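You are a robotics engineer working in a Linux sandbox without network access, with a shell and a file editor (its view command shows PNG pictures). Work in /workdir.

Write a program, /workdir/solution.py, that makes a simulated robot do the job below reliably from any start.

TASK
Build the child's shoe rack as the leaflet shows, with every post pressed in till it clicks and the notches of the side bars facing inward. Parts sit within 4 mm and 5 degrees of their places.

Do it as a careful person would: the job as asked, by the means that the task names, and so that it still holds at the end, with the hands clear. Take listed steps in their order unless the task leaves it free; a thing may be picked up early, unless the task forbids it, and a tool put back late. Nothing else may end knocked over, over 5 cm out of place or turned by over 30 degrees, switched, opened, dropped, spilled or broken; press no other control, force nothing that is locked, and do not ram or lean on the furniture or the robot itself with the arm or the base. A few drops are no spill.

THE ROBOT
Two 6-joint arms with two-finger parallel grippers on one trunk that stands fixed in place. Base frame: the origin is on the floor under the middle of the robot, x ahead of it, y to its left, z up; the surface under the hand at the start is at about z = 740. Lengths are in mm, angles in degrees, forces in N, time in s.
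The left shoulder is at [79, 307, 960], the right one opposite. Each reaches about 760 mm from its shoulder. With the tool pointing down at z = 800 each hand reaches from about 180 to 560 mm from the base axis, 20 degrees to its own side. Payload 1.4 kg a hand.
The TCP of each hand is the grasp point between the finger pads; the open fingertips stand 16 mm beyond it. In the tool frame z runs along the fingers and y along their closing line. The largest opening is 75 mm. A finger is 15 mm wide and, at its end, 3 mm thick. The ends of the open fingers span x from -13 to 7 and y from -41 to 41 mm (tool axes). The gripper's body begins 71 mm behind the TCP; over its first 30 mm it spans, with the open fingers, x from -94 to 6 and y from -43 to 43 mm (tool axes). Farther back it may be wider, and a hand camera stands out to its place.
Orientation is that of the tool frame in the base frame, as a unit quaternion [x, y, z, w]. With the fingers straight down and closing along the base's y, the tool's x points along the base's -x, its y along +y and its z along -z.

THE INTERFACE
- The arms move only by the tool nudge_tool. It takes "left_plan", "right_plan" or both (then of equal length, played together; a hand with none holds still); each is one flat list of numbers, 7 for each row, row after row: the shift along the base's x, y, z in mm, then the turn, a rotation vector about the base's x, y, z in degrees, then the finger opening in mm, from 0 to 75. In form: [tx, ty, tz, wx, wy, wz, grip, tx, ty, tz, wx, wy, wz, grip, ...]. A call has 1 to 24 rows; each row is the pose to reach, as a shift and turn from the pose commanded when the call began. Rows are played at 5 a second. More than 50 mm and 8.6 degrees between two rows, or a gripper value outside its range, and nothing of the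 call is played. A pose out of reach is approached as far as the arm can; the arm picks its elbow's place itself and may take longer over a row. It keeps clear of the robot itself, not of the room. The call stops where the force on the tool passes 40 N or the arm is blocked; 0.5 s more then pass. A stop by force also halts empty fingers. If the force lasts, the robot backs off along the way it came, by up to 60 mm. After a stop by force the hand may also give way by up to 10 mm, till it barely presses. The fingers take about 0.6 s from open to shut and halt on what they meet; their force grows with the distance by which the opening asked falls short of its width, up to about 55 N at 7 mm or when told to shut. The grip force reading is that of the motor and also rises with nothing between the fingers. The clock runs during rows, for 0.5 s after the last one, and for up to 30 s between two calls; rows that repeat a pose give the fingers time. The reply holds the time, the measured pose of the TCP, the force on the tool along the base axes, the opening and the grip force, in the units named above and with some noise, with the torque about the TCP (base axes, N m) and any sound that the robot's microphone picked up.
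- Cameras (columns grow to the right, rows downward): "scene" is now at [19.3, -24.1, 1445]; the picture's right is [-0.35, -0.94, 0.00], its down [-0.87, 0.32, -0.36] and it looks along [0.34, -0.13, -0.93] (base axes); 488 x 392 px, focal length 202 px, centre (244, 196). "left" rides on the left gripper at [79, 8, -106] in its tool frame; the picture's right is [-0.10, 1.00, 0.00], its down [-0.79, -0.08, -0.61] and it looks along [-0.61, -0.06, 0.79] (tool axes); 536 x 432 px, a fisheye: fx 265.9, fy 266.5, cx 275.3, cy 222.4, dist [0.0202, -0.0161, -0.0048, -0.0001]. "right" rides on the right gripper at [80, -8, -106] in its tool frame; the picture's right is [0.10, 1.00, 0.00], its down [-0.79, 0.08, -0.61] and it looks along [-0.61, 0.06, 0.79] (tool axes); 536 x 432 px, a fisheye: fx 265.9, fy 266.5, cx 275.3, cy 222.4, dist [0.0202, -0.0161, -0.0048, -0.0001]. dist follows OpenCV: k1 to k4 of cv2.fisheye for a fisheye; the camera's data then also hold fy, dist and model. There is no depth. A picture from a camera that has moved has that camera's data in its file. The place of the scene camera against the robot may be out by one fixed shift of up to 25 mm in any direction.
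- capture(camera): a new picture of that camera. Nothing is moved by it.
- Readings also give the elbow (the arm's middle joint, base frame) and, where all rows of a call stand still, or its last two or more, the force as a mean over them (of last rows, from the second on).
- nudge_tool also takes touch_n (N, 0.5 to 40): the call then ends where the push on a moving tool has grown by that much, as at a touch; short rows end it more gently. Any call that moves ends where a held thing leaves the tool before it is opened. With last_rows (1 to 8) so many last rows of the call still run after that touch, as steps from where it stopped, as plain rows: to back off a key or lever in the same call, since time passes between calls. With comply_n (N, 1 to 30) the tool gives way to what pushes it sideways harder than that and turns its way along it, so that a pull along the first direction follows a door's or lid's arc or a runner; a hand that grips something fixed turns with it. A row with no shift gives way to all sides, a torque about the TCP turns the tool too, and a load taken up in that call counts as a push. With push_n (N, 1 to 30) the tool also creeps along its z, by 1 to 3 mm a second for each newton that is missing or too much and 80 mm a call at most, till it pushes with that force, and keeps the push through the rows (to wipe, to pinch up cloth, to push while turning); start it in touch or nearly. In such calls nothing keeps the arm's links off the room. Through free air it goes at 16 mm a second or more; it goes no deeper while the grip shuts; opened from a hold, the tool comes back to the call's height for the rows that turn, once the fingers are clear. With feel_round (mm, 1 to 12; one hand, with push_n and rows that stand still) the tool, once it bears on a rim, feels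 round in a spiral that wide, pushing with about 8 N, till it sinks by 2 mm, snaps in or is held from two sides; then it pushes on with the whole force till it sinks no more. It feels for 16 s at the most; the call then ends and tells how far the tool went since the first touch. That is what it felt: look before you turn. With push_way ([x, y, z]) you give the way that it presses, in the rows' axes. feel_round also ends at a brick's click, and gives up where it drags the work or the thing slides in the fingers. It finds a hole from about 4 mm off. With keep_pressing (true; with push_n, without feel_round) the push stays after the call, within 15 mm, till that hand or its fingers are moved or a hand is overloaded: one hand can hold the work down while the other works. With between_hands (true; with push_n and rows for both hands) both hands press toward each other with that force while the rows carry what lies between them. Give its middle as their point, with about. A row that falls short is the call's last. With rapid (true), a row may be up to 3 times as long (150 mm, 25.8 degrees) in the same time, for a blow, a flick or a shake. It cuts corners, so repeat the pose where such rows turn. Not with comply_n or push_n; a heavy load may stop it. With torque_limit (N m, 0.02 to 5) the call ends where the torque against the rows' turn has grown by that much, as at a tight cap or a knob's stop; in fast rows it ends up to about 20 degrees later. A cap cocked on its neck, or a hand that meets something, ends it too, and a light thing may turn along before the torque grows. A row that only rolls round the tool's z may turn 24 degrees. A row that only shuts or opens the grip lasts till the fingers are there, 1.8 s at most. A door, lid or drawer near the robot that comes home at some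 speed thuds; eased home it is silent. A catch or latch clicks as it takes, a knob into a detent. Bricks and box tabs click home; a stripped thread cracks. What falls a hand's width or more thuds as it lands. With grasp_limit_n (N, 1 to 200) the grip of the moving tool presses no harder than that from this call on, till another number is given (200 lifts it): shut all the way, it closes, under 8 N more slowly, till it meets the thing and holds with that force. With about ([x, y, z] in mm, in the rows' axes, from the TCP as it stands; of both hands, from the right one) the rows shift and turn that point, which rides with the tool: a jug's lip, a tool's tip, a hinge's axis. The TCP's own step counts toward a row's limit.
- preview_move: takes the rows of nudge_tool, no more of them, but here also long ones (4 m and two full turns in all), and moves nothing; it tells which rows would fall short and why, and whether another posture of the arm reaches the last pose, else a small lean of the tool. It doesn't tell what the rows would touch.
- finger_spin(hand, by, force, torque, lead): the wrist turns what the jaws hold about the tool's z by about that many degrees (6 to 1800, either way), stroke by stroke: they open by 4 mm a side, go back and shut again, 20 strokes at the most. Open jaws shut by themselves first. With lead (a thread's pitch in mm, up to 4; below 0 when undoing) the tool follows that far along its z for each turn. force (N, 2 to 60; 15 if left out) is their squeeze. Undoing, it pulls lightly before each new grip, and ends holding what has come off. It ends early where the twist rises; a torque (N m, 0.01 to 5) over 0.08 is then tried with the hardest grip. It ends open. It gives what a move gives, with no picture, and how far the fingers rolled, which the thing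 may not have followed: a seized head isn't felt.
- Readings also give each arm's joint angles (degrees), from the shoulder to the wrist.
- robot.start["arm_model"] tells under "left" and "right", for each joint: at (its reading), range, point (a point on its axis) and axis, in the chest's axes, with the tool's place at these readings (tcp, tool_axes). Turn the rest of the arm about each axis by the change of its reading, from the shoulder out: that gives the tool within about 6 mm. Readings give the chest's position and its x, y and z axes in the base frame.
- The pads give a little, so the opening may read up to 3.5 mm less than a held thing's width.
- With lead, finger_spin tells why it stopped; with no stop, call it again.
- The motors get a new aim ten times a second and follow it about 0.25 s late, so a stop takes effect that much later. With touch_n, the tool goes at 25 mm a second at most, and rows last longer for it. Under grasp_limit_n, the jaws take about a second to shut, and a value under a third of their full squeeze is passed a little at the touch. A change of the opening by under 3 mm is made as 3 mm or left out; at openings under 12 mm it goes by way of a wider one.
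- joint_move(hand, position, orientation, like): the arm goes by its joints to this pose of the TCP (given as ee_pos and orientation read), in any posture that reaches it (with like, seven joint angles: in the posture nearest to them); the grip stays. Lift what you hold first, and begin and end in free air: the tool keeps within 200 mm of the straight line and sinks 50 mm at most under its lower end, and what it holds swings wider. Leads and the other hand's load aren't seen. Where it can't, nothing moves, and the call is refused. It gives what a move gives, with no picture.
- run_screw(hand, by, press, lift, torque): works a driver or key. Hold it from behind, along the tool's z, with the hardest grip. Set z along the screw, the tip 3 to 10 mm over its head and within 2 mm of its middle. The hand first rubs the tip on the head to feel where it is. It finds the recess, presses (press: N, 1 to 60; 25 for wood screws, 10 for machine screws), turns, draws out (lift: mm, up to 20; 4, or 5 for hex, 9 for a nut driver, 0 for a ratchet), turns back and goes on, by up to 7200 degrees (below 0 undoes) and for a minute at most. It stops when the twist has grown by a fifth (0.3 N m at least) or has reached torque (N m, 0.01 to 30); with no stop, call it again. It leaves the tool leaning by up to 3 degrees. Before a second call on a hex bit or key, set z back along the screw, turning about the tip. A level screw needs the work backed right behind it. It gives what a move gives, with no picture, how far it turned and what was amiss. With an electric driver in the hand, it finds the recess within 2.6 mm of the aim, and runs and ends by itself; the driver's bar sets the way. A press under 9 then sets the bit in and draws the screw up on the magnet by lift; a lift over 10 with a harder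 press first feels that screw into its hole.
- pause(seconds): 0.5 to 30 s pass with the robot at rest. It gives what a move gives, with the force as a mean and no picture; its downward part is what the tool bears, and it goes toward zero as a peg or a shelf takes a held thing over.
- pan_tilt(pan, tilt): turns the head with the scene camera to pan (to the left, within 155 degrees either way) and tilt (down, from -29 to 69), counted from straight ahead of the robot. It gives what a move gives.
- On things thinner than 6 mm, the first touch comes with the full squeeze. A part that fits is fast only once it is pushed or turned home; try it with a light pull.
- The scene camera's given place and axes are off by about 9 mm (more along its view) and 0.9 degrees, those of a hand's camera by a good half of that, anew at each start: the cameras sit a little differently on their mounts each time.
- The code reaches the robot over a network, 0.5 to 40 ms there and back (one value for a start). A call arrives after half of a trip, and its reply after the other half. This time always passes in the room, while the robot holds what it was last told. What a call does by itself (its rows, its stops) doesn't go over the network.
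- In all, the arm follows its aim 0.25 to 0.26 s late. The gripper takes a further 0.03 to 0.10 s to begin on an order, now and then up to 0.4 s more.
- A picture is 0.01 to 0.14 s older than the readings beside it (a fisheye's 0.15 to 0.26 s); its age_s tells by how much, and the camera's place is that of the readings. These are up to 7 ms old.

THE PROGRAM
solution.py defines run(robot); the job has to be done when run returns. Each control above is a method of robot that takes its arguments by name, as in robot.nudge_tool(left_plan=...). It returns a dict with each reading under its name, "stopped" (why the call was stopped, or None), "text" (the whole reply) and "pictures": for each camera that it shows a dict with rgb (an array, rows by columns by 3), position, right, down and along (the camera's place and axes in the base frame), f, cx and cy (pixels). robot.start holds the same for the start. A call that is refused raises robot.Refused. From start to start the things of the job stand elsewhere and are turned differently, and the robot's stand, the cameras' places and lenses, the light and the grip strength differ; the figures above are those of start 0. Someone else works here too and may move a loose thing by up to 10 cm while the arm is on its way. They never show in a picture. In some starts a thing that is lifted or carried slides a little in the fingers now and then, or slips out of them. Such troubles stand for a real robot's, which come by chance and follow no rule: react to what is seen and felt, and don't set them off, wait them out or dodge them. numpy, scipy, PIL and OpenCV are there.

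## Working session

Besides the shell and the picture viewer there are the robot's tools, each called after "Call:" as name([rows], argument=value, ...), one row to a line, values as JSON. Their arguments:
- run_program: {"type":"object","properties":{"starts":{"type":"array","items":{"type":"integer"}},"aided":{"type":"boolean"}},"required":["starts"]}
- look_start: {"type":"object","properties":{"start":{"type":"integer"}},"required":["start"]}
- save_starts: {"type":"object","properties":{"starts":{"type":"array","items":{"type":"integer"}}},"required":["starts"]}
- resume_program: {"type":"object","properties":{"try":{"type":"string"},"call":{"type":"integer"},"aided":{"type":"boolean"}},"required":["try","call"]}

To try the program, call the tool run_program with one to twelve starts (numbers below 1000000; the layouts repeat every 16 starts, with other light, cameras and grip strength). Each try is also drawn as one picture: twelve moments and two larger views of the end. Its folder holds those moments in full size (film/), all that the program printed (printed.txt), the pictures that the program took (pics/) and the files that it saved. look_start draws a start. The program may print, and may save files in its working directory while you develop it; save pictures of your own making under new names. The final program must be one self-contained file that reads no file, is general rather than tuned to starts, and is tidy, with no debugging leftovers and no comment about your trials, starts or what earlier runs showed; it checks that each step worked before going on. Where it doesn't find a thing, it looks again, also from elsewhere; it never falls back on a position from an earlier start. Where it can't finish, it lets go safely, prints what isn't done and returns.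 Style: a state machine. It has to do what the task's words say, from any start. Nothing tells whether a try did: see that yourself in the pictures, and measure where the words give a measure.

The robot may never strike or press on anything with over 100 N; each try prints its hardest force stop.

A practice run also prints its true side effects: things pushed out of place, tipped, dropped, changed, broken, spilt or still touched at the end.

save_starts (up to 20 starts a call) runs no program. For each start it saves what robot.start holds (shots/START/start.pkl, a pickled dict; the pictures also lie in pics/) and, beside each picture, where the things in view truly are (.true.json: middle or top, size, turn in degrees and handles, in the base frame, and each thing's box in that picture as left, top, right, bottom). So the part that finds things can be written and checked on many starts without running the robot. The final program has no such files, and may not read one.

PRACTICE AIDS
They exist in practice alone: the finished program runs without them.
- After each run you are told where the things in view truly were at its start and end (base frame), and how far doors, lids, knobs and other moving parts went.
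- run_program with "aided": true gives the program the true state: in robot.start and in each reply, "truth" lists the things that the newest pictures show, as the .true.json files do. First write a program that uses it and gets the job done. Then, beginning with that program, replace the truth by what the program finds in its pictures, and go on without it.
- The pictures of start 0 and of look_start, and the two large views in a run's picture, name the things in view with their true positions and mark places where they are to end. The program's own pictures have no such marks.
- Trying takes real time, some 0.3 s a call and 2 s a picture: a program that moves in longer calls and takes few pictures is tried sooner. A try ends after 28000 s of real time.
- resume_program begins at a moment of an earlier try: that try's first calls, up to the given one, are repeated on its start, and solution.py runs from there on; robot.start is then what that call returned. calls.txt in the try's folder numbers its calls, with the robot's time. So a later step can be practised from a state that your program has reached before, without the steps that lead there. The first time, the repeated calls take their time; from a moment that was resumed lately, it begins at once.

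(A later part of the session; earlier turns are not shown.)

```bash
cd /workdir && cat src/e_room.py src/g_plan.py
```

```text
# ---------------------------------------------------------------- keeping clear

class Room:
    """What the arms must keep clear of, and ways round it."""

    FAR, ENOUGH = 45.0, 18.0

    def __init__(self, belief):
        self.belief = belief
        self.window, self.leaflet_end = 560.0, 0.0
        self.low = self.high = None
        self.filled, self.gone = (), ()
        self.random = np.random.default_rng(1)

    @contextlib.contextmanager
    def foreseen(self, filled, gone):
        """For a while, some seats count as filled and the loose things of some kinds as gone."""
        self.filled, self.gone = filled, gone
        try:
            yield
        finally:
            self.filled, self.gone = (), ()

    def obstacles(self, ignore):
        things = [t for t in self.belief.known() if not (t in ignore or t.hand or t.kind in self.gone and not t.built)]
        return [(t.kind, t.pose) for t in things] + [(s.kind, self.belief.shelf.pose @ s.pose) for s in self.filled]

    def take_stock(self):
        """Only the part of the table on which the kit lies is taken to be free of other things."""
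        points = np.vstack([apply(t.pose, t.kind.shape.points)[:, :2] for t in self.belief.known() if not t.hand]
                           + ([] if self.low is None else [[self.low, self.high]]))
        self.low, self.high = points.min(0), points.max(0)

    @staticmethod
    def trunk(P):
        """Distance from the robot's mast and from the plate that bears its arms."""
        beyond = np.stack([P[..., 0] - 160, P[..., 2] - 860], -1)
        return np.minimum(norm(np.maximum(beyond, 0)) + np.minimum(beyond.max(-1), 0), norm(P[..., :2]) - 70)

    def walls(self, P):
        """Distance from the table, the window, the leaflet and the robot's trunk."""
        x, y, height = P[..., 0], P[..., 1], P[..., 2] - TABLE
        leaflet = np.maximum(self.window - LEAFLET_LEAN * (1 - height / LEAFLET_HEIGHT) - x, y - self.leaflet_end)
        return np.min([height, self.window - x, leaflet, self.trunk(P)], 0)

    def unknown(self, P):
        """Distance from where other things may stand about."""
        y, height = P[..., 1], P[..., 2] - TABLE
        if self.low is None:
            return height - 135
        beyond = np.maximum(y - self.high[1], self.low[1] - y)
        return np.minimum(np.maximum(28 - beyond, height - 70), np.maximum(150 - beyond, height - 215))

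    def distance(self, balls, ignore=()):
        """Distance of each ball from the room and from the things that no hand holds, up to FAR."""
        flat = balls.reshape(-1, 4)
        centres, radii = flat[:, :3], flat[:, 3]
        unknown = self.unknown(centres) - radii
        gaps = np.minimum(self.walls(centres), np.maximum(unknown, 3 + 0.06 * unknown) + radii)
        low = np.flatnonzero(centres[:, 2] - radii < TABLE + 270 + self.FAR)
        lows, highs = (centres[low] + k * (radii[low, None] + self.FAR) for k in (-1, 1))
        for kind, T in self.obstacles(ignore):
            corners = apply(T, kind.shape.corners)
            near = low[np.all((highs > corners.min(0)) & (lows < corners.max(0)), 1)]
            if len(near):
                gaps[near] = np.minimum(gaps[near], kind.solid.distance(apply(inv(T), centres[near])))
        return np.minimum(gaps - radii, self.FAR).reshape(balls.shape[:-1])

    def body(self, hand, q, opening, load=None):
        """The balls of an arm and of its load, each grown by the room that it is to be given."""
        kin = self.belief.kin[hand]
        balls, room = arm_balls(kin, q, opening)
        balls[..., 3] += room
        if load:
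            balls = np.concatenate([moved_balls(kin.forward(q) @ load.pose, load.kind.balls), balls], -2)
        return balls

    def own_gap(self, balls):
        """How far the hand of an arm's body is from the trunk and from that arm's shoulder."""
        hand = balls[..., :-LINK_BALLS, :]
        return np.minimum(ball_gaps(hand, balls[..., -3:, :]) + 20, np.min(self.trunk(hand[..., :3]) - hand[..., 3], -1))

    def clearance(self, hand, q, opening, load=None, ignore=(), alone=False):
        """The least distance of the arm from anything, for an array of postures."""
        balls = self.body(hand, q, opening, load)
        gaps = self.distance(balls[..., :-UPPER_ARM, :], ignore).min(-1)
        gaps = np.minimum(gaps, self.own_gap(balls))
        if not alone:
            belief, other = self.belief, OTHER[hand]
            load = belief.held(other)
            others = self.body(other, belief.angles(other), belief.opening[other], None if load in ignore else load)
            gaps = np.minimum(gaps, ball_gaps(balls, others))
        return gaps

    def stops(self, kin, ends, count):
        """Postures that a way between two ends may pass: above and about the ends, and high up between them."""
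        random, T = self.random, kin.forward(ends)
        back = unit((kin.points[0] - T[:, :3, 3]) * [1, 1, 0])
        rise, pull = random.uniform([10, -0.2], [240, 0.7], (count, 2, 2)).T
        aside = random.normal(0, 1, (count, 2, 3)) * [1, 1, 0] * random.uniform(0, 90, (count, 2, 1))
        raised = kin.inverse(shifted(np.array([T] * count), rise.T[..., None] * (UP + pull.T[..., None] * back) + aside))
        turned_about = raised + random.normal(0, 1, raised.shape) * random.uniform(0, 25 * DEG, (count, 2, 1))
        hubs = ends[0] + random.uniform(-0.2, 1.2, (2 * count, 6)) * (ends[1] - ends[0]) + random.normal(0, 12 * DEG, (2 * count, 6))
        hubs[:count, 1:3] = random.uniform([-15, 55], [30, 110], (count, 2)) * DEG
        lines = kin.inverse(np.array([shifted(T, d * (UP + k * back)) for d in range(40, 300, 40) for k in (0, 0.5)]))
        stops = np.vstack([lines.reshape(-1, 6), raised.reshape(-1, 6), turned_about.reshape(-1, 6), hubs])
        stops = stops[kin.margin(stops) > 4]
        _, y, z = kin.forward(stops)[:, :3, 3].T
        return stops[(np.abs(y) < 560) & (z < 1330)]

    def route(self, hand, goal, opening):
        """Postures that lead from where the arm is to the goal, clear of everything; None if there are none.

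        The shortest way over a net of stops is tested leg by leg, and each leg that is not free is struck out.
        """
        kin, load = self.belief.kin[hand], self.belief.held(hand)
        ends = np.array([self.belief.angles(hand), goal])
        tight = self.clearance(hand, ends, opening, load)

        def apart(a, b):
            return norm((a[:, None] - b) * [1.5, 1.5, 1, 0.7, 0.7, 0.6]) / DEG + 1e-3

        def free(q, allowance):
            needed = np.minimum((tight + 0.7 * apart(q, ends)).min(1) - 3, self.ENOUGH - allowance)
            return self.clearance(hand, q, opening, load) > needed

        for count, longest, allowance in ((12, 500, 0), (50, 110, 0), (100, 80, 8), (150, 80, 14)):
            stops = self.stops(kin, ends, count)
            stops = np.vstack([ends, stops[free(stops, allowance)]])
            lengths = apart(stops, stops)
            costs, tested = np.where(lengths < longest, lengths + 15, 0), set()
            while len(tested) < 100 + 6 * count:
                before, way = dijkstra(costs, indices=1, return_predecessors=True)[1], [0]
                while way[-1] > 1 or len(way) == 1:
                    way.append(before[way[-1]])
                if way[-1] != 1:
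                    break
                for i, j in set(zip(way, way[1:])) - tested:
                    tested |= {(i, j), (j, i)}
                    if not free(np.linspace(stops[i], stops[j], int(lengths[i, j] / 1.8) + 2), allowance).all():
                        costs[i, j] = costs[j, i] = 0
                        break
                else:
                    return list(stops[way[1:-1]])
        return None
# ---------------------------------------------------------------- choosing grasps, relays and viewpoints

Grasp = collections.namedtuple("Grasp", "pose opening cost firm")
Move = collections.namedtuple("Move", "cost action hand part place tool opening partner", defaults=[None])
HOVER = 55.0
SPINS = np.array([turn("z", angle) for angle in range(0, 360, 15)])


def pinch(point, azimuth, tilt, depth):
    """A hand that has the point on the middle line of its pads, this far beyond the TCP."""
    return tool(point, azimuth, tilt) @ at(6 - 0.4 * depth, 0, -depth)


def rod_grasps(opening, rows):
    return [Grasp(flip @ pinch([0, 0, along], 0, tilt, depth), opening, cost, True)
            for along, tilt, depth, cost in rows for flip in (np.eye(4), turn("y", 180))]


def bar_grasps(opening, rows):
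    return [Grasp(turn("z", side) @ at(0, 0, 21) @ turn("y", roll) @ pinch([0, along, 0], 90, tilt, depth), opening, cost, not roll)
            for along, tilt, roll, depth, cost in rows for side in (0, 180)]


BAR_GRASPS = bar_grasps(38, [
    (0, 0, 0, 4, 0.1), (0, 15, 0, 4, 0), (0, 30, 0, 4, 0.3), (0, 45, 0, 4, 1), (0, -15, 0, 4, 0.6),
    (-21, 0, 0, 4, 0.8), (-21, 30, 0, 4, 0.8), (21, 0, 0, 4, 0.8), (-46, 15, 0, 4, 2), (-46, 45, 0, 4, 3.5),
    *[(along, tilt, 0, 8, 1.2) for along in (-21, 0, 21) for tilt in (-20, -10, 0)], (33, -8, 0, 8, 2), (33, 8, 0, 8, 2),
    *[(0, tilt, side * roll, 9, roll / 6) for tilt in (0, 20) for roll in (15, 26, 37) for side in (-1, 1)]])
BAR_GRASPS += bar_grasps(27, [(along, tilt, 0, 10, 3.5) for along in (-21, 0, 21) for tilt in (-15, 10)])
BAR_GRASPS += bar_grasps(46, [(along, tilt, roll, 9, 2) for along, tilt in ((-50, 35), (50, -20), (-50, 0)) for roll in (-90, 90, 180)])
GRASPS = {
    POST: rod_grasps(36, [(42, 30, 0, 0), (42, 43, 0, 0.5), (42, 15, 0, 0.8), (33, 62, 9, 3), (33, 90, 9, 5),
                          (-33, 90, 9, 5), (33, -55, 9, 4)]),
    RAIL: rod_grasps(30, [(0, 90, 6, 0), (0, 70, 6, 0.5), (0, 110, 6, 0.5), (45, 90, 6, 1), (45, 70, 6, 1.3),
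                          (-45, 90, 6, 1), (0, 90, 10.5, 1.5), (45, 80, 10.5, 2.5), (-45, 90, 10.5, 2.5)]),
    MIDDLE_BAR: BAR_GRASPS, TOP_BAR: BAR_GRASPS}


def moved_with(kind, old, new, T):
    """Pose T, moved as a part has moved from old to new; a rod's turn about itself or end for end doesn't count."""
    if kind.round:
        a, b = old[:3, 2], new[:3, 2]
        new = pose(aligned(a, np.sign(a @ b) * b)[:3, :3] @ old[:3, :3], new[:3, 3])
    return new @ inv(old) @ T


def way_in(purpose, T):
    """The direction in which a hand comes to its pose."""
    if purpose == "meet":
        return T[..., :3, 2]
    across = T[..., :3, 1] * (purpose == "pick")
    return unit(across * across[..., 2:] - UP)


class Planner:
    """Rates hand poses by reach and clearance, and finds the cheapest chain of grasps that brings a part to its seat."""

    RELAY, CHEAP = {"hand_over": 3.0, "set_down": 4.0}, 4.5

    def __init__(self, belief, room, sight, start):
        self.belief, self.room, self.sight = belief, room, sight
        self.random, self.shunned = np.random.default_rng(2), []
        self.whim = self.daring = 0.0
        self.fields = {hand: View(hand, start["pictures"][hand]) for hand in HANDS}
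        for hand, field in self.fields.items():
            field.cover_hand(MOUNTS[hand], WIDE)
            field.open = cv2.erode(field.open, np.ones((21, 21)))

    def shun(self, move, cost):
        """Hand poses like those of a move that has failed cost more from now on."""
        self.shunned += [(m.hand, m.tool, cost) for m in (move, move.partner) if m]

    def rate(self, hand, T, opening, purpose, part):
        """The cost of each pose in an array: infinite if the hand can't come to it."""
        kin = self.belief.kin[hand]
        q = kin.inverse(np.array([shifted(T, -d * way_in(purpose, T)) for d in (0, 0.4 * HOVER, HOVER + 10)]))
        margin = kin.margin(q).min(0)
        cost = np.where(margin > 5, (np.maximum(22 - margin, 0) / 9) ** 2, np.inf)
        if purpose != "meet":
            cost[T[:, 2, 2] > -0.25] = np.inf
        i = np.flatnonzero(np.isfinite(cost))
        if len(i):
            gaps = self.room.clearance(hand, q[:, i], opening, ignore=[part], alone=True)
            gap = np.minimum(gaps.min(0), gaps[-1] - 6)
            cost[i] += np.where(gap > -self.daring, (np.maximum(12 - gap, 0) / 6) ** 2 + 10 * (gap < 0), np.inf)
            cost[i] += (np.maximum(22 - gaps[-1], 0) / 9) ** 2
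            lever = kin.jacobian(q[0, i], T[i, :3, 3])[:, 2]
            give = np.sum(lever ** 2 / Arm.STIFFNESS, 1)
            cost[i] += (give / 5.5) ** 3 * (1 if purpose == "press" else 0.3) + 0.3 * (q[0, i, 5] / 1.5) ** 2
            if purpose == "press":
                aim = q[0, i] - 24 * lever / Arm.STIFFNESS
                cost[i] += 12 * ((kin.margin(aim) < 0) | (self.room.own_gap(self.room.body(hand, aim, opening)) < 0))
            if part.kind.round:
                cost[i] += (1 if purpose == "meet" else 12) * T[i, 2, 1] ** 2
        for _, failed, penalty in (entry for entry in self.shunned if entry[0] == hand):
            cost += penalty * np.exp(-np.sum(((T - failed)[:, :3] / [0.5, 0.5, 0.5, 50]) ** 2, (1, 2)))
        return cost + self.whim * self.random.random(len(cost))

    def options(self, hand, part, grasps, places, purpose):
        """For each place of a part and each grasp: the cost and pose of the hand, a rod being turned as suits best."""
        spins = SPINS if part.kind.round else SPINS[:1]
        T = np.array(places)[:, None, None] @ spins @ np.array([g.pose for g in grasps])[:, None]
        cost, openings = np.zeros(T.shape[:3]), np.array([g.opening for g in grasps])
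        for opening in set(openings):
            some = T[:, openings == opening]
            cost[:, openings == opening] = self.rate(hand, some.reshape(-1, 4, 4), opening, purpose, part).reshape(some.shape[:3])
        return cost.min(2), np.take_along_axis(T, cost.argmin(2)[:, :, None, None, None], 2)[:, :, 0]

    def stations(self, kind):
        """Poses in the air at which a part may go from hand to hand."""
        level = aligned(kind.axis, np.array([0, 1.0, 0])) @ at(*-kind.shape.ball[:3])
        yaws, rolls = ((0, -25, 25), [0]) if kind.round else ([0], range(0, 360, 30))
        return [at(x, 0, z) @ turn("z", yaw + end) @ turn("y", roll) @ level for x, z in ((300, 1080), (380, 1060), (350, 1150))
                for yaw in yaws for end in (0, 180) for roll in rolls]

    def spots(self, part):
        """Poses for a bar on the table, with free room round them; rods would roll away."""
        if part.kind.round:
            return []
        low, high = self.room.low + 20, self.room.high - 20
        steps = np.arange(2500)[:, None] * [0.81917, 0.67104, 0.5497] + self.whim
        places = np.r_[low, 0] + steps % 1 * np.r_[high - low, 360]
        places = np.array([at(x, y, TABLE) @ turn("z", angle) @ part.kind.rests[0] for x, y, angle in places])
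        balls = moved_balls(places, part.kind.balls)
        inside = np.all((balls[..., :2] > low) & (balls[..., :2] < high), (1, 2))
        return places[inside][self.room.distance(balls[inside] + [0, 0, 14, 0], [part]).min(1) > 13][:300]

    @staticmethod
    def apart(kind, grasps):
        """For each two grasps: nothing if both hands fit on the part at once, else infinity."""
        hands = np.array([moved_balls(g.pose, hand_balls(g.opening + 10)[0]) for g in grasps])
        if kind.round:
            hands[..., 0], hands[..., 1] = norm(hands[..., :2]), 0
        return np.array([np.where(ball_gaps(hands, balls) > 14, 0, np.inf) for balls in hands])

    def relays(self, part, grasps, value, wanted, spots):
        """Lowers the value of each grasp where another hand or a spot on the table helps.

        Returns the first moves of these ways, and the cost of going on from each spot.
        Of the awkward grasps, only the wanted ones are followed up on the table.
        """
        moves, onward, price = {}, np.zeros(0), np.array([g.cost for g in grasps])
        stations, apart = self.stations(part.kind), self.apart(part.kind, grasps)
        air = {hand: self.options(hand, part, grasps, stations, "meet") for hand in HANDS}
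        used = {hand: np.flatnonzero(wanted[hand] | (price < 1)) for hand in HANDS}
        table = {hand: self.options(hand, part, [grasps[g] for g in used[hand]], spots, "pick") for hand in HANDS if len(spots)}
        for _, hand in itertools.product(range(2), HANDS):
            other = OTHER[hand]
            total = air[hand][0][:, :, None] + apart + (air[other][0] + price + value[other])[:, None] + self.RELAY["hand_over"]
            for g in np.flatnonzero(total.min((0, 2)) < value[hand]):
                s, k = np.unravel_index(total[:, g].argmin(), total[:, g].shape)
                T, value[hand][g] = air[hand][1][s, g], total[s, g, k]
                place = T @ inv(grasps[g].pose)
                partner = Move(0, "meet", other, part, place, air[other][1][s, k], grasps[k].opening + 10)
                moves[hand, g] = Move(total[s, g, k], "hand_over", hand, part, place, T, grasps[g].opening + 10, partner)
            if table:
                onward = np.min([(table[h][0] + (price + value[h])[used[h]]).min(1) for h in HANDS], 0)
                total = table[hand][0] + onward[:, None] + self.RELAY["set_down"]
                for g, costs, tools in zip(used[hand], total.T, table[hand][1].swapaxes(0, 1)):
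                    s = costs.argmin()
                    if costs[s] < value[hand][g]:
                        value[hand][g] = costs[s]
                        moves[hand, g] = Move(costs[s], "set_down", hand, part, spots[s], tools[s], grasps[g].opening)
        return moves, onward

    def seatings(self, part, grasps, seat):
        """For each hand and grasp, the cost of bringing the part home; and the moves that do it."""
        place, value, moves = self.belief.shelf.pose @ seat.pose, {}, {}
        places = [place, place @ turn("y", 180)][:1 + part.kind.round]
        for hand in HANDS:
            cost, T = self.options(hand, part, grasps, places, "press" if part.kind is POST else "fit")
            value[hand] = cost.min(0) + [0 if g.firm else np.inf for g in grasps]
            for g, end in enumerate(cost.argmin(0)):
                moves[hand, g] = Move(value[hand][g], "fit", hand, part, place, T[end, g], grasps[g].opening)
        return value, moves

    def pick(self, parts, seats, surcharges=None):
        """Shares the parts out among the seats: pairs of a seat and the move that takes up its part, the cheapest first."""
        grasps = GRASPS[parts[0].kind]
        price = np.array([g.cost for g in grasps])
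        picks = {hand: [self.options(hand, part, grasps, [part.pose], "pick") for part in parts] for hand in HANDS}
        costs = np.array([[cost[0] + price for cost, _ in picks[hand]] for hand in HANDS])
        costs += 0 if surcharges is None else surcharges[:, None]
        wanted = dict(zip(HANDS, np.isfinite(costs).any(1)))
        values = [self.seatings(parts[0], grasps, seat)[0] for seat in seats]
        for with_help in (False, True):
            for value in values if with_help else ():
                self.relays(parts[0], grasps, value, wanted, self.spots(parts[0]))
            totals = np.array([[costs[h] + value[hand] for h, hand in enumerate(HANDS)] for value in values])
            plans = []
            for s, p in zip(*linear_sum_assignment(totals.min((1, 3)).clip(max=100))):
                h, g = np.unravel_index(totals[s, :, p].argmin(), totals[s, :, p].shape)
                T = picks[HANDS[h]][p][1][0, g]
                plans.append((seats[s], Move(totals[s, h, p, g], "pick", HANDS[h], parts[p], parts[p].pose, T, grasps[g].opening)))
            if max(move.cost for _, move in plans) < self.CHEAP:
                break
        return sorted(plans, key=lambda plan: plan[1].cost)

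    def carry(self, part, seat):
        """The best next move for a held part."""
        grasps = [self.present_grasp(part)] + GRASPS[part.kind]
        value, moves = self.seatings(part, grasps, seat)
        if value[part.hand][0] > self.CHEAP:
            wanted = {hand: np.arange(len(grasps)) < (hand == part.hand) for hand in HANDS}
            moves.update(self.relays(part, grasps, value, wanted, self.spots(part))[0])
        return moves[part.hand, 0]

    @staticmethod
    def present_grasp(part):
        return Grasp(inv(part.pose), 46 if part.kind in BARS else GRASPS[part.kind][0].opening, np.inf, True)

    def holds(self, part, purpose):
        """Each grasp of a part where it is, for each hand, with the move that takes it."""
        grasps = GRASPS[part.kind]
        for hand in HANDS:
            cost, T = self.options(hand, part, grasps, [part.pose], purpose)
            for g, grasp in enumerate(grasps):
                yield grasp, Move(cost[0, g] + grasp.cost, purpose, hand, part, part.pose, T[0, g], grasp.opening)

    def easiest(self, part, purpose):
        return min((move for _, move in self.holds(part, purpose)), key=lambda move: move.cost)

    def standing_aside(self, posts, bars):
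        """For each loose post, a surcharge unless it is among those that most keep a hand from one of the bars."""
        gaps = np.full(len(posts), 20.0)
        for bar in bars:
            with self.room.foreseen((), (POST,)):
                move = self.easiest(bar, "pick")
            if self.easiest(bar, "pick").cost > move.cost + 3:
                q = self.belief.kin[move.hand].inverse(np.array([shifted(move.tool, rise * UP) for rise in (0, 25, HOVER)]))
                body = self.room.body(move.hand, q, move.opening).reshape(-1, 4)
                gaps = np.minimum(gaps, [ball_gaps(moved_balls(post.pose, POST.balls), body) for post in posts])
        return np.minimum((gaps - gaps.min()) / 2, 10)

    def stow(self, bar, seat, future):
        """The next move toward standing a bar where it is easy to bring to its seat in the future."""
        grasps, moves = GRASPS[bar.kind], [Move(np.inf, "set_down", bar.hand, bar, None, None, 0)]
        with self.room.foreseen(future[0], ()):
            spots = self.spots(bar)
        with self.room.foreseen(*future):
            onward = self.relays(bar, grasps, self.seatings(bar, grasps, seat)[0], dict.fromkeys(HANDS, False), spots)[1]
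        if bar.hand:
            holds = [(self.present_grasp(bar), moves[0]._replace(cost=0))]
        else:
            holds = sorted(self.holds(bar, "pick"), key=lambda hold: hold[1].cost)[:12]
        for grasp, move in holds if len(spots) else ():
            cost, T = self.options(move.hand, bar, [grasp], spots, "pick")
            total = move.cost + self.RELAY["set_down"] + cost[:, 0] + onward
            s = total.argmin()
            move = move._replace(place=spots[s], tool=T[s, 0], opening=grasp.opening) if bar.hand else move
            moves.append(move._replace(cost=total[s]))
        return min(moves, key=lambda move: move.cost)

    def lookout(self, hand, points, distance, across=None, unlike=(), avoid=None, part=None):
        """A pose from which the hand's camera has the points in plain view, if possible along a given line.

        It keeps off grazing views, which glare; and near the points, the outline of a given part is to stand out.
        """
        belief, kin, count, centre = self.belief, self.belief.kin[hand], 4000, points.mean(0)
        azimuth, tilt, right, down, far = self.random.uniform([-150, -15, -0.7, -0.8, 0.75], [150, 65, 0.7, 0.2, 1.5], (count, 5)).T
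        T = np.tile(np.eye(4), (count, 1, 1))
        T[:, :3, :3] = Rotation.from_euler("ZY", np.c_[azimuth, 180 - tilt], degrees=True).as_matrix()
        seen_at = apply(MOUNTS[hand], unit(np.c_[right, down, np.ones(count)]) * distance * far[:, None])
        T[:, :3, 3] = centre - (T[:, :3, :3] @ seen_at[..., None])[..., 0]
        T[0] = belief.tool(hand)
        q, cameras = kin.inverse(T), T @ MOUNTS[hand]
        P, rays = apply(np.linalg.inv(cameras), points), centre - cameras[:, :3, 3]
        shown = self.fields[hand].shows(P)
        score = -1.5 * np.abs(np.log(norm(rays) / distance)) + 0.8 * unit(P)[..., 2].min(1)
        score += 2 * np.abs(unit(rays) @ across) if across is not None else -unit(rays)[:, 2]
        score -= (np.maximum(unit(rays)[:, 2] + 0.35, 0) / 0.22) ** 2
        score -= sum(1.5 * np.exp(-norm(cameras[:, :3, 3] - eye) / 90) for eye in unlike)
        score -= 0.15 * np.nan_to_num(norm(q - belief.angles(hand))) + 1e3 * (kin.margin(q) < 10)
        score -= np.nan_to_num(np.maximum(q[:, 4] / DEG - 125, 0) / 20) ** 2
        order = np.argsort(-score - 4 * shown.mean(1))[:500]
        order = order[score[order] > -100]
        if len(order) and avoid is not None:
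            order = order[ball_gaps(self.room.body(hand, q[order], WIDE), avoid) > 35]
        order = order[self.room.clearance(hand, q[order], WIDE) > 25][:30] if len(order) else order
        for i in order:
            surroundings = self.sight.surroundings(hand, [part], cameras[i])
            shown[i] &= self.sight.unhidden(P[i] * 0.95, P[i] * 0.95, None, *surroundings)
            if part:
                X = belief.where(part)
                outline = self.sight.outline(self.fields[hand], part.kind, inv(cameras[i]) @ X, surroundings)[0]
                outline = outline[norm(apply(X, outline)[:, None] - points).min(1) < 40]
                ends = part.kind.round * np.sum(np.abs(outline[:, 2]) >= part.kind.length / 2)
                score[i] += 3 * np.tanh(len(outline) / 25) + 2 * np.tanh(ends / 3)
        return T[order[np.argmax(score[order] + 4 * shown[order].mean(1))]] if len(order) else None
```

```bash
cd /workdir && cat src/f_arm.py; cat dev/trace.py; cat dev/t83.py; cat dev/common.py
```

```text
# ---------------------------------------------------------------- driving an arm

class Arm:
    """One soft arm. Each joint stops short of its aim by a band of friction, and each call blurs the aim a little.

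    A small Kalman filter keeps track of the aim's error (a twist), the bands' widths and their middles.
    """

    STIFFNESS = np.array([80, 80, 80, 10, 10, 10]) * 1000.0
    FRICTION = np.array([0.3, 0.45, 1.05, 1.3, 1.0, 0.75]) * DEG
    PLAY_TAKEN = np.array([0.15, 0.6, 0.5, 0.6, 0.5, 0.4]) * DEG
    LEAST_RUN = np.array([0.4, 0.8, 0.8, 1, 1, 1]) * DEG
    RUN_UP = 18.0

    def __init__(self, robot, hand, belief, arms):
        self.robot, self.hand, self.belief, self.arms = robot, hand, belief, arms
        self.kin = belief.kin[hand]
        self.friction, self.middle = self.FRICTION.copy(), np.zeros(6)
        self.P = np.diag(np.r_[np.zeros(6), 0.25 * self.FRICTION, 0.12 * self.FRICTION] ** 2)
        self.sides, self.opening, self.clicks, self.creeping = np.ones(6), WIDE, 0, False
        self.read(robot.start)
        self.restart()
        belief.moved(hand, self.q, np.zeros(6), self.width)

    def read(self, reply):
        """Takes the joint angles, sharpened by the finer reading of the tool's pose."""
        q = np.array(reply[self.hand + "_joint angles"])[JOINTS] * DEG
        T = pose(Rotation.from_quat(reply[self.hand + "_orientation"]).as_matrix(), reply[self.hand + "_ee_pos"])
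        weights = np.array([10, 10, 10, 1000, 1000, 1000.0])
        A = self.kin.jacobian(q, T[:3, 3]) * weights[:, None]
        miss = weights * between(self.kin.forward(q), T)
        self.q = q + np.linalg.solve(A.T @ A + np.eye(6) / (0.03 * DEG) ** 2, A.T @ miss)
        self.width = reply[self.hand + "_grip_width"]

    def take_clicks(self):
        clicks, self.clicks = self.clicks, 0
        return clicks

    def restart(self):
        """After a stop, and at the start, the arm aims at about where it is."""
        self.aim = self.q.copy()
        self.P[:6, :6] += spread(6, 1.5)

    # From the wanted readings to the aims.

    def band(self, q):
        return self.friction + np.eye(6)[1] * 0.085 * DEG * abs(self.kin.weight_torque(q)[1])

    def bend(self, q, point, force):
        """How far the joints give when the tool exerts a force at a point."""
        return force @ self.kin.jacobian(q, point)[:3] / self.STIFFNESS

    def rest(self, q):
        """The aim that keeps the joints at q in the middle of their bands."""
        load = self.belief.held(self.hand)
        if not load:
            return q + self.middle
        return q + self.middle + self.bend(q, (self.kin.forward(q) @ load.pose)[:3, 3], load.kind.weight * UP)

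    def aim_for(self, q, sides):
        return self.rest(q) + sides * self.band(q)

    def reading_for(self, q, sides):
        """The readings at which the joints truly stand at q."""
        if not np.isfinite(q).all():
            raise Trouble("a pose is out of reach")
        return q - self.belief.joint_error(self.hand, q, sides)

    def direction(self, start, end):
        """The side toward which each joint goes; one that hardly moves keeps its side."""
        return np.where(np.abs(end - start) > 0.12 * DEG, np.sign(end - start), self.sides)

    # Playing them.

    def play(self, aims, blur=None):
        """Moves through the aims. With blur, how exactly a joint ends at its band's edge, the filter learns from it."""
        began, aims = self.q, np.clip(aims, *(self.kin.limits + [0.5 * DEG, -0.5 * DEG]).T)
        rows = [row for start, end in zip([self.aim, *aims], aims) for row in self.steps(start, end)]
        for i in range(0, len(rows), 24):
            self.send(rows[i:i + 24])
        if blur:
            self.learn(began, rows, blur)
        self.belief.moved(self.hand, self.q, self.lean(), self.width)

    def steps(self, start, end):
        """The fewest even steps from one aim to another that a row may take."""
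        for count in itertools.count(int(np.abs(end - start).max() / DEG / 7) + 1):
            rows = np.linspace(start, end, count + 1)
            T = self.kin.forward(rows)
            turns = norm(logm(T[1:, :3, :3] @ np.swapaxes(T[:-1, :3, :3], 1, 2)))
            if norm(np.diff(T[:, :3, 3], axis=0)).max() < 40 and turns.max() < 7.5 * DEG:
                return rows[1:]

    def lean(self):
        return np.clip((self.aim - self.rest(self.q)) / self.PLAY_TAKEN, -1, 1)

    def send(self, rows):
        here = self.kin.forward(self.aim)
        plan = [np.r_[between(here, T) / [1, 1, 1, DEG, DEG, DEG], self.opening] for T in self.kin.forward(np.array(rows))]
        plan = {self.hand + "_plan": np.ravel(plan).tolist()}
        try:
            if np.abs(np.array(rows) - self.aim).max() > 15 * DEG and "short" in self.robot.preview_move(**plan)["text"]:
                raise NoWay("the robot would not follow the way")
            reply = self.robot.nudge_tool(**plan)
        except self.robot.Refused as refusal:
            raise Trouble(f"a move was refused: {refusal}") from refusal
        self.aim, self.creeping = rows[-1], True
        self.P[:6, :6] += spread(0.35, 0.08)
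        self.heed(reply)

    def wait(self):
        """An arm goes on creeping for a moment after a move, and a picture is older than its readings."""
        if any(arm.creeping for arm in self.arms.values()):
            self.heed(self.robot.pause(seconds=0.5))
        for arm in self.arms.values():
            arm.creeping = False

    def heed(self, reply):
        self.clicks += sum(len(re.findall("snap|click", line)) for line in reply["text"].splitlines() if "heard" in line)
        for arm in self.arms.values():
            arm.read(reply)
            if reply["stopped"] and arm is not self:
                arm.restart()
            self.belief.moved(arm.hand, arm.q, self.belief.lean[arm.hand], arm.width)
        if reply["stopped"] or "out of reach" in reply["text"]:
            self.restart()
            raise Trouble(reply["stopped"] or "a move fell short")

    def learn(self, q, rows, blur):
        """Compares how far the joints lag behind their aim with what was expected."""
        band, offset, run = self.band(self.q), self.rest(self.q) - self.q, np.zeros(6)
        for aim in rows:
            step = np.clip(q, aim - offset - band, aim - offset + band) - q
            q, run = q + step, np.where(step * run < 0, 0, run) + step
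        lag = self.aim - offset - self.q
        driven = (np.abs(run) > 0.25 * DEG) & ((self.aim - offset - q) * np.sign(run) > 0.9 * band)
        sides = np.where(driven, np.sign(run), np.sign(lag) * (np.abs(lag) > band))
        surprise = np.where(sides != 0, lag - sides * band, 0)
        T = self.kin.forward(self.q)
        J = self.kin.jacobian(self.q, T[:3, 3])
        J = np.linalg.inv(np.vstack([J[:3], T[:3, :3].T @ J[3:]]))
        if np.abs(surprise).max() > 1.5 * DEG:
            self.P[:6, :6] += spread(15, 4)
        H = np.hstack([-J, np.diag(sides), np.eye(6)])
        noise = J @ spread(0.45, 0.05) @ J.T + np.diag(np.where(sides != 0, blur * self.FRICTION, 10 * DEG) ** 2)
        gain = self.P @ H.T @ np.linalg.inv(H @ self.P @ H.T + noise)
        step = gain @ surprise
        self.P -= gain @ H @ self.P
        self.P[6:, 6:] += np.diag(np.tile(0.015 * self.FRICTION, 2) ** 2)
        self.aim = self.aim + J @ step[:6]
        self.friction, self.middle = self.friction + step[6:12], self.middle + step[12:]

    # Kinds of move.

    def leg(self, start, goal):
        """Aims for a quick move from one true posture to another."""
        self.sides = self.direction(start, goal)
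        first, last = (self.aim_for(self.reading_for(q, self.sides), self.sides) for q in (start, goal))
        return [first + 0.1 * (last - first), last, last]

    def legs(self, postures):
        postures = [self.belief.angles(self.hand), *postures]
        return [aim for start, goal in zip(postures, postures[1:]) for aim in self.leg(start, goal)]

    def travel(self, postures):
        aims = self.legs(postures)
        self.play(aims + aims[-1:], 0.3)

    def settle(self, T, way, vias=()):
        """Comes to rest exactly at T: each joint makes its last run from a known side, as for going on along the way."""
        goal, before = self.kin.inverse(np.array([T, shifted(T, -self.RUN_UP * way)]))
        sides = self.direction(before, goal)
        lead = sides * np.maximum(np.abs(np.nan_to_num(goal - before)), self.LEAST_RUN)
        end = self.reading_for(goal, sides)
        aims = self.legs([*vias, goal - lead])[:-2]
        aims += [self.aim_for(end - lead, self.sides)] * 2
        self.sides = sides
        self.play(aims + [self.aim_for(end - k * lead, sides) for k in (2 / 3, 1 / 3, 0, 0, 0)], 0.08)

    def glide(self, T, way, length, step=8.0, blur=None):
        """Goes in a straight line along the way, for the given length, to T."""
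        left = np.linspace(length, 0, int(length / step) + 2)
        postures = self.kin.inverse(np.array([shifted(T, -d * way) for d in left]))
        sides = self.sides = self.direction(postures[0], postures[-1])
        aims = []
        for q in postures[1:]:
            q = self.reading_for(q, sides)
            aims.append(np.where((q - self.q) * sides > 0.03 * DEG, self.aim_for(q, sides), self.aim_for(self.q, 0.6 * sides)))
        self.play(aims + aims[-1:], blur)

    def withdraw(self, way, length):
        """Backs off in a straight line, as far as the arm reaches; once more if it has stayed well short."""
        start, lengths = self.belief.tool(self.hand), np.linspace(0, length, 7)
        reached = self.kin.margin(self.kin.inverse(np.array([shifted(start, d * way) for d in lengths])), 9) > 0
        length = lengths[np.cumprod(reached).sum() - 1] * reached[0]
        for _ in range(2):
            left = length - between(start, self.belief.tool(self.hand))[:3] @ way
            if left > 10:
                self.glide(shifted(start, length * way), way, left, 12, 0.3)

    def shove(self, T):
        """Makes for T, and leans on whatever holds the hand back."""
        first, last, _ = self.legs([self.kin.inverse(T)])
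        self.play([*np.linspace(first, last, 4), last])

    def press(self, q, point, force):
        """Pushes straight down at a point, from the readings q at which the push is nil."""
        bend, band = self.bend(q, point, -force * UP), self.band(q)
        aim = q + self.middle + bend + np.clip(2 * bend / band, -1, 1) * band
        self.play([self.aim + k * (aim - self.aim) for k in (0.25, 0.5, 0.75, 1, 1, 1)])

    def relax(self, q):
        aim = q + self.middle
        self.play([self.aim + k * (aim - self.aim) for k in (1 / 3, 2 / 3, 1, 1)])

    def grip(self, opening):
        self.opening = opening
        self.play([self.aim] * 2)
        if self.width < opening - 6:
            self.play([self.aim] * 4)
np.set_printoptions(precision=1, suppress=True, linewidth=200)
NAMES = {'rail holder': HOLDER, 'bottom shelf': SHELF, 'rack post': POST, 'rack rail': RAIL, 'middle side bar': MIDDLE_BAR, 'top side bar': TOP_BAR}
LOG = open('trace.txt', 'w', buffering=1)
def log(*a): print(*a, file=LOG)
TIMES = collections.Counter()
class Proxy:
    def __init__(s, robot): s.robot, s.start, s.Refused, s.n, s.last, s.truth = robot, robot.start, robot.Refused, 0, None, None
    def __getattr__(s, name):
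        def call(**kw):
            s.n += 1; t0 = time.time()
            r = getattr(s.robot, name)(**kw); TIMES[name] += time.time() - t0; TIMES[name + ' n'] += 1
            if r.get('truth'): s.truth = r['truth']
            if name == 'capture': s.last = r
            elif name == 'preview_move':
                if 'every row' not in r['text']: log('      PREVIEW', r['text'])
            else:
                ex = [l for l in r['text'].split('\n') if not l.startswith(('left_', 'right_', 'chest', 'head', 't:', 'truth')) and 'joints allow' not in l]
                h = next((h for h in HANDS if h + '_plan' in kw), None)
                if h: log('      #%d t=%.0f' % (s.n, r['t']), h, len(kw[h + '_plan']) // 7, 'rows', np.array(r[h + '_ee_pos']), 'F', np.array(r[h + '_contact_force']), 'w', r[h + '_grip_width'], ' | '.join(ex)[:400])
            return r
        return call
def overlay(sight, view, fits, s=1.5):
    b = sight.belief; img = cv2.resize((255 * (view.rgb / 255) ** .8)[:, :, ::-1].astype(np.uint8), None, fx=s, fy=s, interpolation=cv2.INTER_CUBIC)
    for t in b.known():
        X = inv(b.camera(view.name)) @ b.where(t); P, o = sight.outline(view, t.kind, X, sight.surroundings(view.name, [t]))
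        for u in (view.pixels(apply(X, P)) + .5) * s - .5: cv2.circle(img, tuple(np.round(u * 16).astype(int)), 10, (255, 0, 255), -1, cv2.LINE_AA, 4)
        if t.kind in BARS:
            u = (view.pixels(apply(X, [[0, 0, 34], [22, 0, 34]])) * s).astype(int); cv2.line(img, tuple(u[0]), tuple(u[1]), (0, 255, 255), 1)
        if fits.get(t) and len(P):
            u = (view.pixels(apply(X, P.mean(0))) * s).astype(int); cv2.putText(img, '%d' % (100 * fits[t].share), tuple(u), 0, .45, (0, 255, 0), 1)
    return img
def truth_errors(job):
    b, out = job.belief, []
    def mid(t): return apply(b.where(t), t.kind.shape.ball[:3] * (t.kind is not SHELF) + [0, 0, 13 * (t.kind is SHELF)])
    for t in [b.shelf] + ([job.move.part] if job.move else []) + ([b.things[2]] if job.seat.kind is RAIL else []):
        c = [np.array(x['centre']) for x in job.robot.truth or [] if NAMES.get(x['name']) is t.kind]
        if t.pose is not None and c: d = min((mid(t) - x for x in c), key=norm); out.append(f'{t.kind.name} {d}')
    return '; '.join(out)
FITS = {}
_follow, _look, _press, _hover = Sight.follow, Job.look, Arm.press, Job.hover
def follow(s, view, t):
    FITS[t] = f = _follow(s, view, t); return f
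def look(s, hand):
    n = s.robot.n + 1; FITS.clear(); dump_obj(s, f'snaps/look{n:03d}.pkl'); t0 = time.process_time()
    v = _look(s, hand); b = s.belief
    log(f'    look #{n} {hand} {time.process_time() - t0:.1f}s known {len(b.known())}', ' '.join(f'{t.kind.name[:2]}{b.things.index(t)}:{f.share * 100:.0f}/{f.count}' for t, f in FITS.items() if f), '|', truth_errors(s))
    p = s.move and s.move.part
    if p and p.hand and s.move.action == 'fit': log('       misfit', s.misfit(p, b.shelf.pose @ s.seat.pose).ravel(), 'unsure %.2f' % s.unsure(p))
    if s.robot.truth: pickle.dump(s.robot.truth, open(f'snaps/truth{n:03d}.pkl', 'wb'))
    if p and p.built and p is s.seat.part and p.kind in BARS: log('       seat misfit', s.misfit(p, b.shelf.pose @ s.seat.pose).ravel(), 'unsure z %.2f' % s.unsure(p, [2]))
    cv2.imwrite(f'over/{n:03d}.jpg', overlay(s.sight, v, FITS)); return v
def press(s, q, point, force): log('     press', force); _press(s, q, point, force)
def hover(s, place, *a):
    _hover(s, place, *a); log('       hovered', s.misfit(s.move.part, s.belief.shelf.pose @ place).ravel())
_bare, _height = Sight.bareness, Job.height
def bare(s, view, bar, rail, place):
    r = _bare(s, view, bar, rail, place); log('       bareness', apply(inv(s.belief.shelf.pose), place[:3, 3]), '%.2f' % r[0] if r else None); return r
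def height(s):
    r = _height(s); log('       height %.1f' % r); return r
Sight.bareness, Job.height = bare, height
Sight.follow, Job.look, Arm.press, Job.hover = follow, look, press, hover
def wrap(name, f):
    def state(s):
        m = s.move
        if name not in ('recover',) or True: dump_obj(s, f'snaps/state{s.robot.n:03d}_{name}.pkl')
        log(f'#{s.robot.n} {name}: {s.seat.name}', (m.hand, round(float(m.cost), 1), m.tool[:3, 3], m.tool[:3, 2]) if m and name in ('pick', 'fit', 'lay', 'hand_over', 'set_down') else '')
        try: return f(s)
        except Trouble as t: log('  TROUBLE', t); raise
    setattr(Job, name, state)
for _n in STATES: wrap(_n, getattr(Job, _n))
def run(robot):
    os.makedirs('snaps', exist_ok=True); os.makedirs('over', exist_ok=True); robot = Proxy(robot); t0 = time.time()
    if RESUME:
        job = load_obj(RESUME, robot); name = os.path.basename(RESUME); robot.n = int(name[5:8])
        st = pickle.load(open('/workdir/shots/0/start.pkl', 'rb')); job.planner.fields = Planner(job.belief, job.room, job.sight, st).fields
        job.run(name[9:-4])
    else: Job(robot).run()
    print('calls', robot.n, 'real', round(time.time() - t0), {k: round(v) for k, v in TIMES.items()})
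from common import *
np.set_printoptions(precision=1)
# edge evidence for rails on the rack: every look in which built rails show
import sys
R=[]
def halves(sight,v,rail,T):
    b=sight.belief; X=inv(b.camera(v.name))@T; sur=sight.surroundings(v.name,[rail])
    pts,out=RAIL.shape.outline(inv(X)[:3,3],v.focal[0]); P=apply(X,pts); keep=v.shows(P)&(np.abs(pts[:,2])<146)
    keep[keep]=sight.unhidden(P[keep],P[keep],None,*sur); pts=pts[keep]; side=unit(np.cross(UP,inv(X)[:3,3])); res=[]
    for way in(1,-1):
        q=pts[pts[:,2]*way>40]
        if len(q)<12 or np.ptp(q[:,2])<50: res.append(None); continue
        s0,sc0,px=v.rod_sides(X,q,side,np.array([[2,1.6],[1.6,2.]]))
        k=np.array([q[:,2].min(),q[:,2].max()])*way/320+.5
        s1,sc1,_=v.rod_sides(X,q,side,np.array([[2,1.6],[1.6,2.]])+np.outer(k,k)*100)
        res.append((sc0,sc1,np.abs(s1).max(),px,len(q),abs(unit(inv(X)[:3,3]*[1,1,0])@T[2,:3]),np.abs(s0).max()))
    return res
for run in sys.argv[1:]:
    f=folder(run); S=true_shelves(f); known={}
    files=sorted(glob.glob(f+'/snaps/look*.pkl'),key=number); truths={number(a):truth_of(f,number(a)) for a in files}
    for i,a in enumerate(files[:-1]):
        n=number(a); job=load_obj(a); b=job.belief
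        seats=[s for st in job.steps for s in st if s.kind is RAIL and s.part]
        if not seats: continue
        h,p=picture(f,n); v=job.sight.view(h,p); job.sight.follow_known(v)
        for s in seats:
            c=[(apply(inv(S[n]),x['centre']),x) for x in truths[n] if x['name']=='rack rail']
            off=min([norm((q-s.pose[:3,3])*[.2,1,1]) for q,x in c],default=99)
            for way,r in zip('LR',halves(job.sight,v,s.part,b.shelf.pose@s.pose)):
                if r: R.append((run,n,s.name,way,off,*r))
pickle.dump(R,open('/tmp/r83_%s.pkl'%sys.argv[1],'wb'))
import sys,pickle,subprocess,importlib,time,json,os
sys.path[:0]=['/workdir','/workdir/dev']
subprocess.run([sys.executable,'/workdir/build.py','/workdir/dev/lib.py','/workdir/dev/snap.py'],check=True)
from lib import *
import lib
from mont import mont
np.set_printoptions(precision=2,suppress=True,linewidth=200)
def overlay(sight,view,things=None,s=2,fits=None):
    b=sight.belief; img=cv2.resize((255*(view.rgb/255)**.8)[:,:,::-1].astype(np.uint8),None,fx=s,fy=s,interpolation=cv2.INTER_CUBIC)
    for t in things or b.known():
        X=inv(b.camera(view.name))@b.where(t); P,o=sight.outline(view,t.kind,X,sight.surroundings(view.name,[t]))
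        for u in (view.pixels(apply(X,P))+.5)*s-.5: cv2.circle(img,tuple(np.round(u*16).astype(int)),14,(255,0,255),-1,cv2.LINE_AA,4)
        if t.kind in BARS:
            u=(view.pixels(apply(X,[[0,0,34],[22,0,34]]))*s).astype(int); cv2.line(img,tuple(u[0]),tuple(u[1]),(0,255,255),2)
        if fits and fits.get(t):
            u=(view.pixels(apply(X,P.mean(0) if len(P) else np.zeros(3)))*s).astype(int); cv2.putText(img,'%d'%(100*fits[t].share),tuple(u),0,.5,(0,255,0),1)
    return img
NAMES={'bottom shelf':SHELF,'rack post':POST,'rack rail':RAIL,'middle side bar':MIDDLE_BAR,'top side bar':TOP_BAR}
def errors(b,truth):
    out=[]
    for tr in truth:
        k=NAMES.get(tr['name']); c=[t for t in b.known() if t.kind is k]
        if k is None: continue
        if not c: out.append((tr['name'],None,None)); continue
        d=[apply(b.where(t),k.shape.ball[:3]*(k is not SHELF)+[0,0,13*(k is SHELF)])-tr['centre'] for t in c]; i=np.argmin(norm(np.array(d)))
        out.append((tr['name'],d[i],c[i]))
    return out
import glob
def folder(run):
    r,_,s=str(run).partition('.'); return glob.glob(f'/workdir/runs/{int(r):03d}_start{s or "*"}')[0]
ST=pickle.load(open('/workdir/shots/0/start.pkl','rb')); FIELDS={}
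def snap(run,n,kind='look'):
    f=glob.glob(f'{folder(run)}/snaps/{kind}{n:03d}*.pkl') if kind=='look' else glob.glob(f'{folder(run)}/snaps/state{n:03d}_{kind}.pkl')
    job=load_obj(f[0])
    if not FIELDS: FIELDS.update(Planner(job.belief,job.room,job.sight,ST).fields)
    job.planner.fields=FIELDS
    job.folder=os.path.dirname(os.path.dirname(f[0])); return job
def picture(folder,n):
    looks=sorted(glob.glob(f'{folder}/snaps/look*.pkl')); pics=sorted((f for f in glob.glob(f'{folder}/pics/*.png') if 'scene' not in f and '/000_' not in f),key=lambda f:int(os.path.basename(f).split('_')[0]))
    f=pics[len(pics)-len(looks)+looks.index(f'{folder}/snaps/look{n:03d}.pkl')]; p=json.load(open(f[:-4]+'.json')); p['rgb']=cv2.imread(f)[:,:,::-1]; return f[:-4].split('_')[-1],p
import re
def events(f):
    return sorted(glob.glob(f+'/snaps/look*.pkl')+glob.glob(f+'/snaps/state*.pkl'),key=lambda x:(int(re.findall(r'\d{3,}',os.path.basename(x))[0]),os.path.getmtime(x)))
def number(a): return int(re.findall(r'\d{3,}',os.path.basename(a))[0])
def truth_of(f,n): return pickle.load(open(f'{f}/snaps/truth{n:03d}.pkl','rb'))
def true_shelves(f):
    """look number -> true shelf pose, refined by the built parts"""
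    seats=[s for st in leaflet() for s in st if s.kind is not RAIL and s.pose[2,3]<120]; groups={}; key=None; keys={}
    for a in sorted(glob.glob(f+'/snaps/truth*.pkl'),key=number):
        t=pickle.load(open(a,'rb')); s=next((x for x in t if x['name']=='bottom shelf'),None)
        if s: key=(s['centre'][0],s['centre'][1],s['yaw'])
        keys[number(a)]=key
        if key: groups.setdefault(key,set()).update((x['name'],*x['centre']) for x in t if x['tilt'] in(0,180) and x['name'] in('rack post','middle side bar'))
    out={}
    for key,items in groups.items():
        S=at(key[0],key[1],740)@turn('z',key[2]+(180 if np.sin(key[2]*DEG)<0 else 0)); A=[np.zeros(2)]; B=[np.zeros(2)]
        for name,*c in items:
            p=apply(inv(S),c)
            for s in seats:
                if NAMES[name] is s.kind and norm(p[:2]-s.pose[:2,3])<3 and abs(p[2]-(67 if s.kind is POST else 128))<1: A.append(s.pose[:2,3]); B.append(p[:2])
        A,B=np.array(A),np.array(B); J=np.zeros((len(A),2,3)); J[:,0,0]=J[:,1,1]=1; J[:,0,2]=-A[:,1]; J[:,1,2]=A[:,0]
        J=np.vstack([J.reshape(-1,3),[0,0,1/DEG]]); x=np.linalg.lstsq(J,np.r_[(B-A).ravel(),0],rcond=None)[0]; out[key]=S@at(x[0],x[1])@turn('z',x[2]/DEG)
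    return {n:out.get(k) for n,k in keys.items()}
def middle(kind,T): return apply(T,kind.shape.ball[:3])
```

```bash
cd /workdir && cat dev/t84.py; cat dev/t66.py; cat dev/ed.py; cat mk.sh; ls runs | tail -30 | tr '\n' ' '; df -h /workdir | tail -1
```

```text
import pickle,glob,numpy as np
R=[r for f in glob.glob('/tmp/r83_*.pkl') for r in pickle.load(open(f,'rb'))]
good=np.array([r[5:] for r in R if r[4]<3]); print(len(good))
for lo,hi in((0,.7),(.7,1),(1,1.4),(1.4,3)):
    g=good[(good[:,3]>lo)&(good[:,3]<=hi)]
    if len(g): print('px',lo,hi,len(g),'narrow pct',np.percentile(g[:,0],[1,5,20,50]).round(2),'shift>5: %.3f'%np.mean(g[:,2]>5),'and gain>.1: %.3f'%np.mean((g[:,2]>5)&(g[:,1]>g[:,0]+.1)))
for r in R:
    if r[4]>=3 and r[0] in('24.2','24.6') and 'upper' in r[2]: print(r[0],r[1],r[2][6:9],r[3],'off %.0f'%r[4],' '.join('%.2f'%x for x in r[5:11]))
from common import *
# re-filters each insertion with the present code
np.set_printoptions(precision=1,floatmode='fixed',sign=' ')
NEW={s.name:s.pose for st in leaflet() for s in st}
def refilter(run,kinds,verbose=True):
    f=folder(run); S=true_shelves(f); ev=events(f); out=[]; last=None
    for i,a in enumerate(ev):
        if not a.endswith('_fit.pkl'): continue
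        looks=list(itertools.takewhile(lambda x:'look' in os.path.basename(x),ev[i+1:])); res=ev[i+1+len(looks)] if i+1+len(looks)<len(ev) else ''
        job=load_obj(a); b=job.belief; p=job.move.part
        if p.kind not in kinds or job.seat.name==last: continue
        last=job.seat.name
        for s in itertools.chain(*job.steps):
            s.pose=NEW[s.name]
            if s.part: b.put(s.part,b.shelf.pose@s.pose,SEATED,b.shelf)
        line=f'{run} {job.seat.name[:21]:21} {p.hand[0]}'; e=None
        for k,l in enumerate(looks):
            n=number(l); j=load_obj(l); h,pic=picture(f,n)
            if abs(j.misfit(j.move.part,j.belief.shelf.pose@j.seat.pose)[:,2].mean())<job.seat.depth: break
            for hand in HANDS:
                if norm(j.belief.q[hand]-b.q[hand])>1e-6: b.moved(hand,j.belief.q[hand],j.belief.lean[hand],j.belief.opening[hand])
            if k==0: b.unsettle(p); b.unsettle(b.shelf,.5)
            elif abs(job.misfit(p,b.shelf.pose@job.seat.pose)[:,2].mean())<job.seat.depth+18: b.unsettle(p,.3)
            class R:
                def capture(s,camera): return {'pictures':{h:pic}}
            job.robot=R(); job.arms[h].wait=lambda:None; job.sight.discover=lambda *a:None; job.look(h)
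            c=[x for x in truth_of(f,n) if NAMES.get(x['name']) is p.kind]
            if not c: continue
            T=b.where(p); t=min(c,key=lambda x:norm(np.array(x['centre'])-middle(p.kind,T)))
            d=apply(inv(b.shelf.pose),middle(p.kind,T))-apply(inv(S[n]),t['centre'])
            if norm(d)<30:
                e=d; line+=f" | {n}{h[0]} {e} u{job.unsure(p):.1f}"
                yaw=0 if p.kind is POST else (heading((inv(b.shelf.pose)@T)[:3,:3]@p.kind.axis)-(t['yaw']-heading(S[n][:3,0])))%180-90; line+=' y%.1f'%yaw
        if verbose: print(line,'OK' if 'secure' in res else 'FAIL',flush=True)
        if e is not None: out.append(np.r_[e,job.unsure(p),yaw])
    return out
if __name__=='__main__':
    kinds={'p':(POST,),'b':BARS,'r':(RAIL,)}[sys.argv[1][0]]
    E=np.array([e for run in sys.argv[2:] for e in refilter(run,kinds,'q' not in sys.argv[1])])
    np.set_printoptions(precision=2); print('mean',E.mean(0),'std',E.std(0),'lateral rms %.2f max %.2f'%(np.sqrt(np.mean(E[:,:2]**2)*2),norm(E[:,:2]).max()))
def sub(path,*pairs):
    path='/workdir/'+path; s=open(path).read()
    for a,b in zip(pairs[::2],pairs[1::2]):
        if isinstance(a,tuple):
            i=s.index(a[0]); j=s.index(a[1],i); s=s[:i]+b+s[j:]
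        else:
            assert s.count(a)==1,(s.count(a),a); s=s.replace(a,b)
    open(path,'w').write(s)
#!/bin/bash
# usage: mk.sh [snapshot to resume from]
cd /workdir
echo "RESUME = '$1'; STATES = 'survey choose review search pick carry hand_over set_down fit lay secure press check_bar check_rails recover finish'.split()" > dev/conf.py
python build.py solution.py dev/snap.py dev/conf.py dev/trace.py $2
022_start14 022_start4 022_start6 022_start7 022_start8 022_start9 023_start0 023_start11 023_start12 023_start13 023_start14 023_start15 023_start2 023_start3 023_start5 023_start6 023_start7 023_start9 024_start0 024_start11 024_start12 024_start13 024_start14 024_start15 024_start2 024_start3 024_start5 024_start6 024_start7 024_start9 /dev/vda        252G  5.6G   76G   7% /
```

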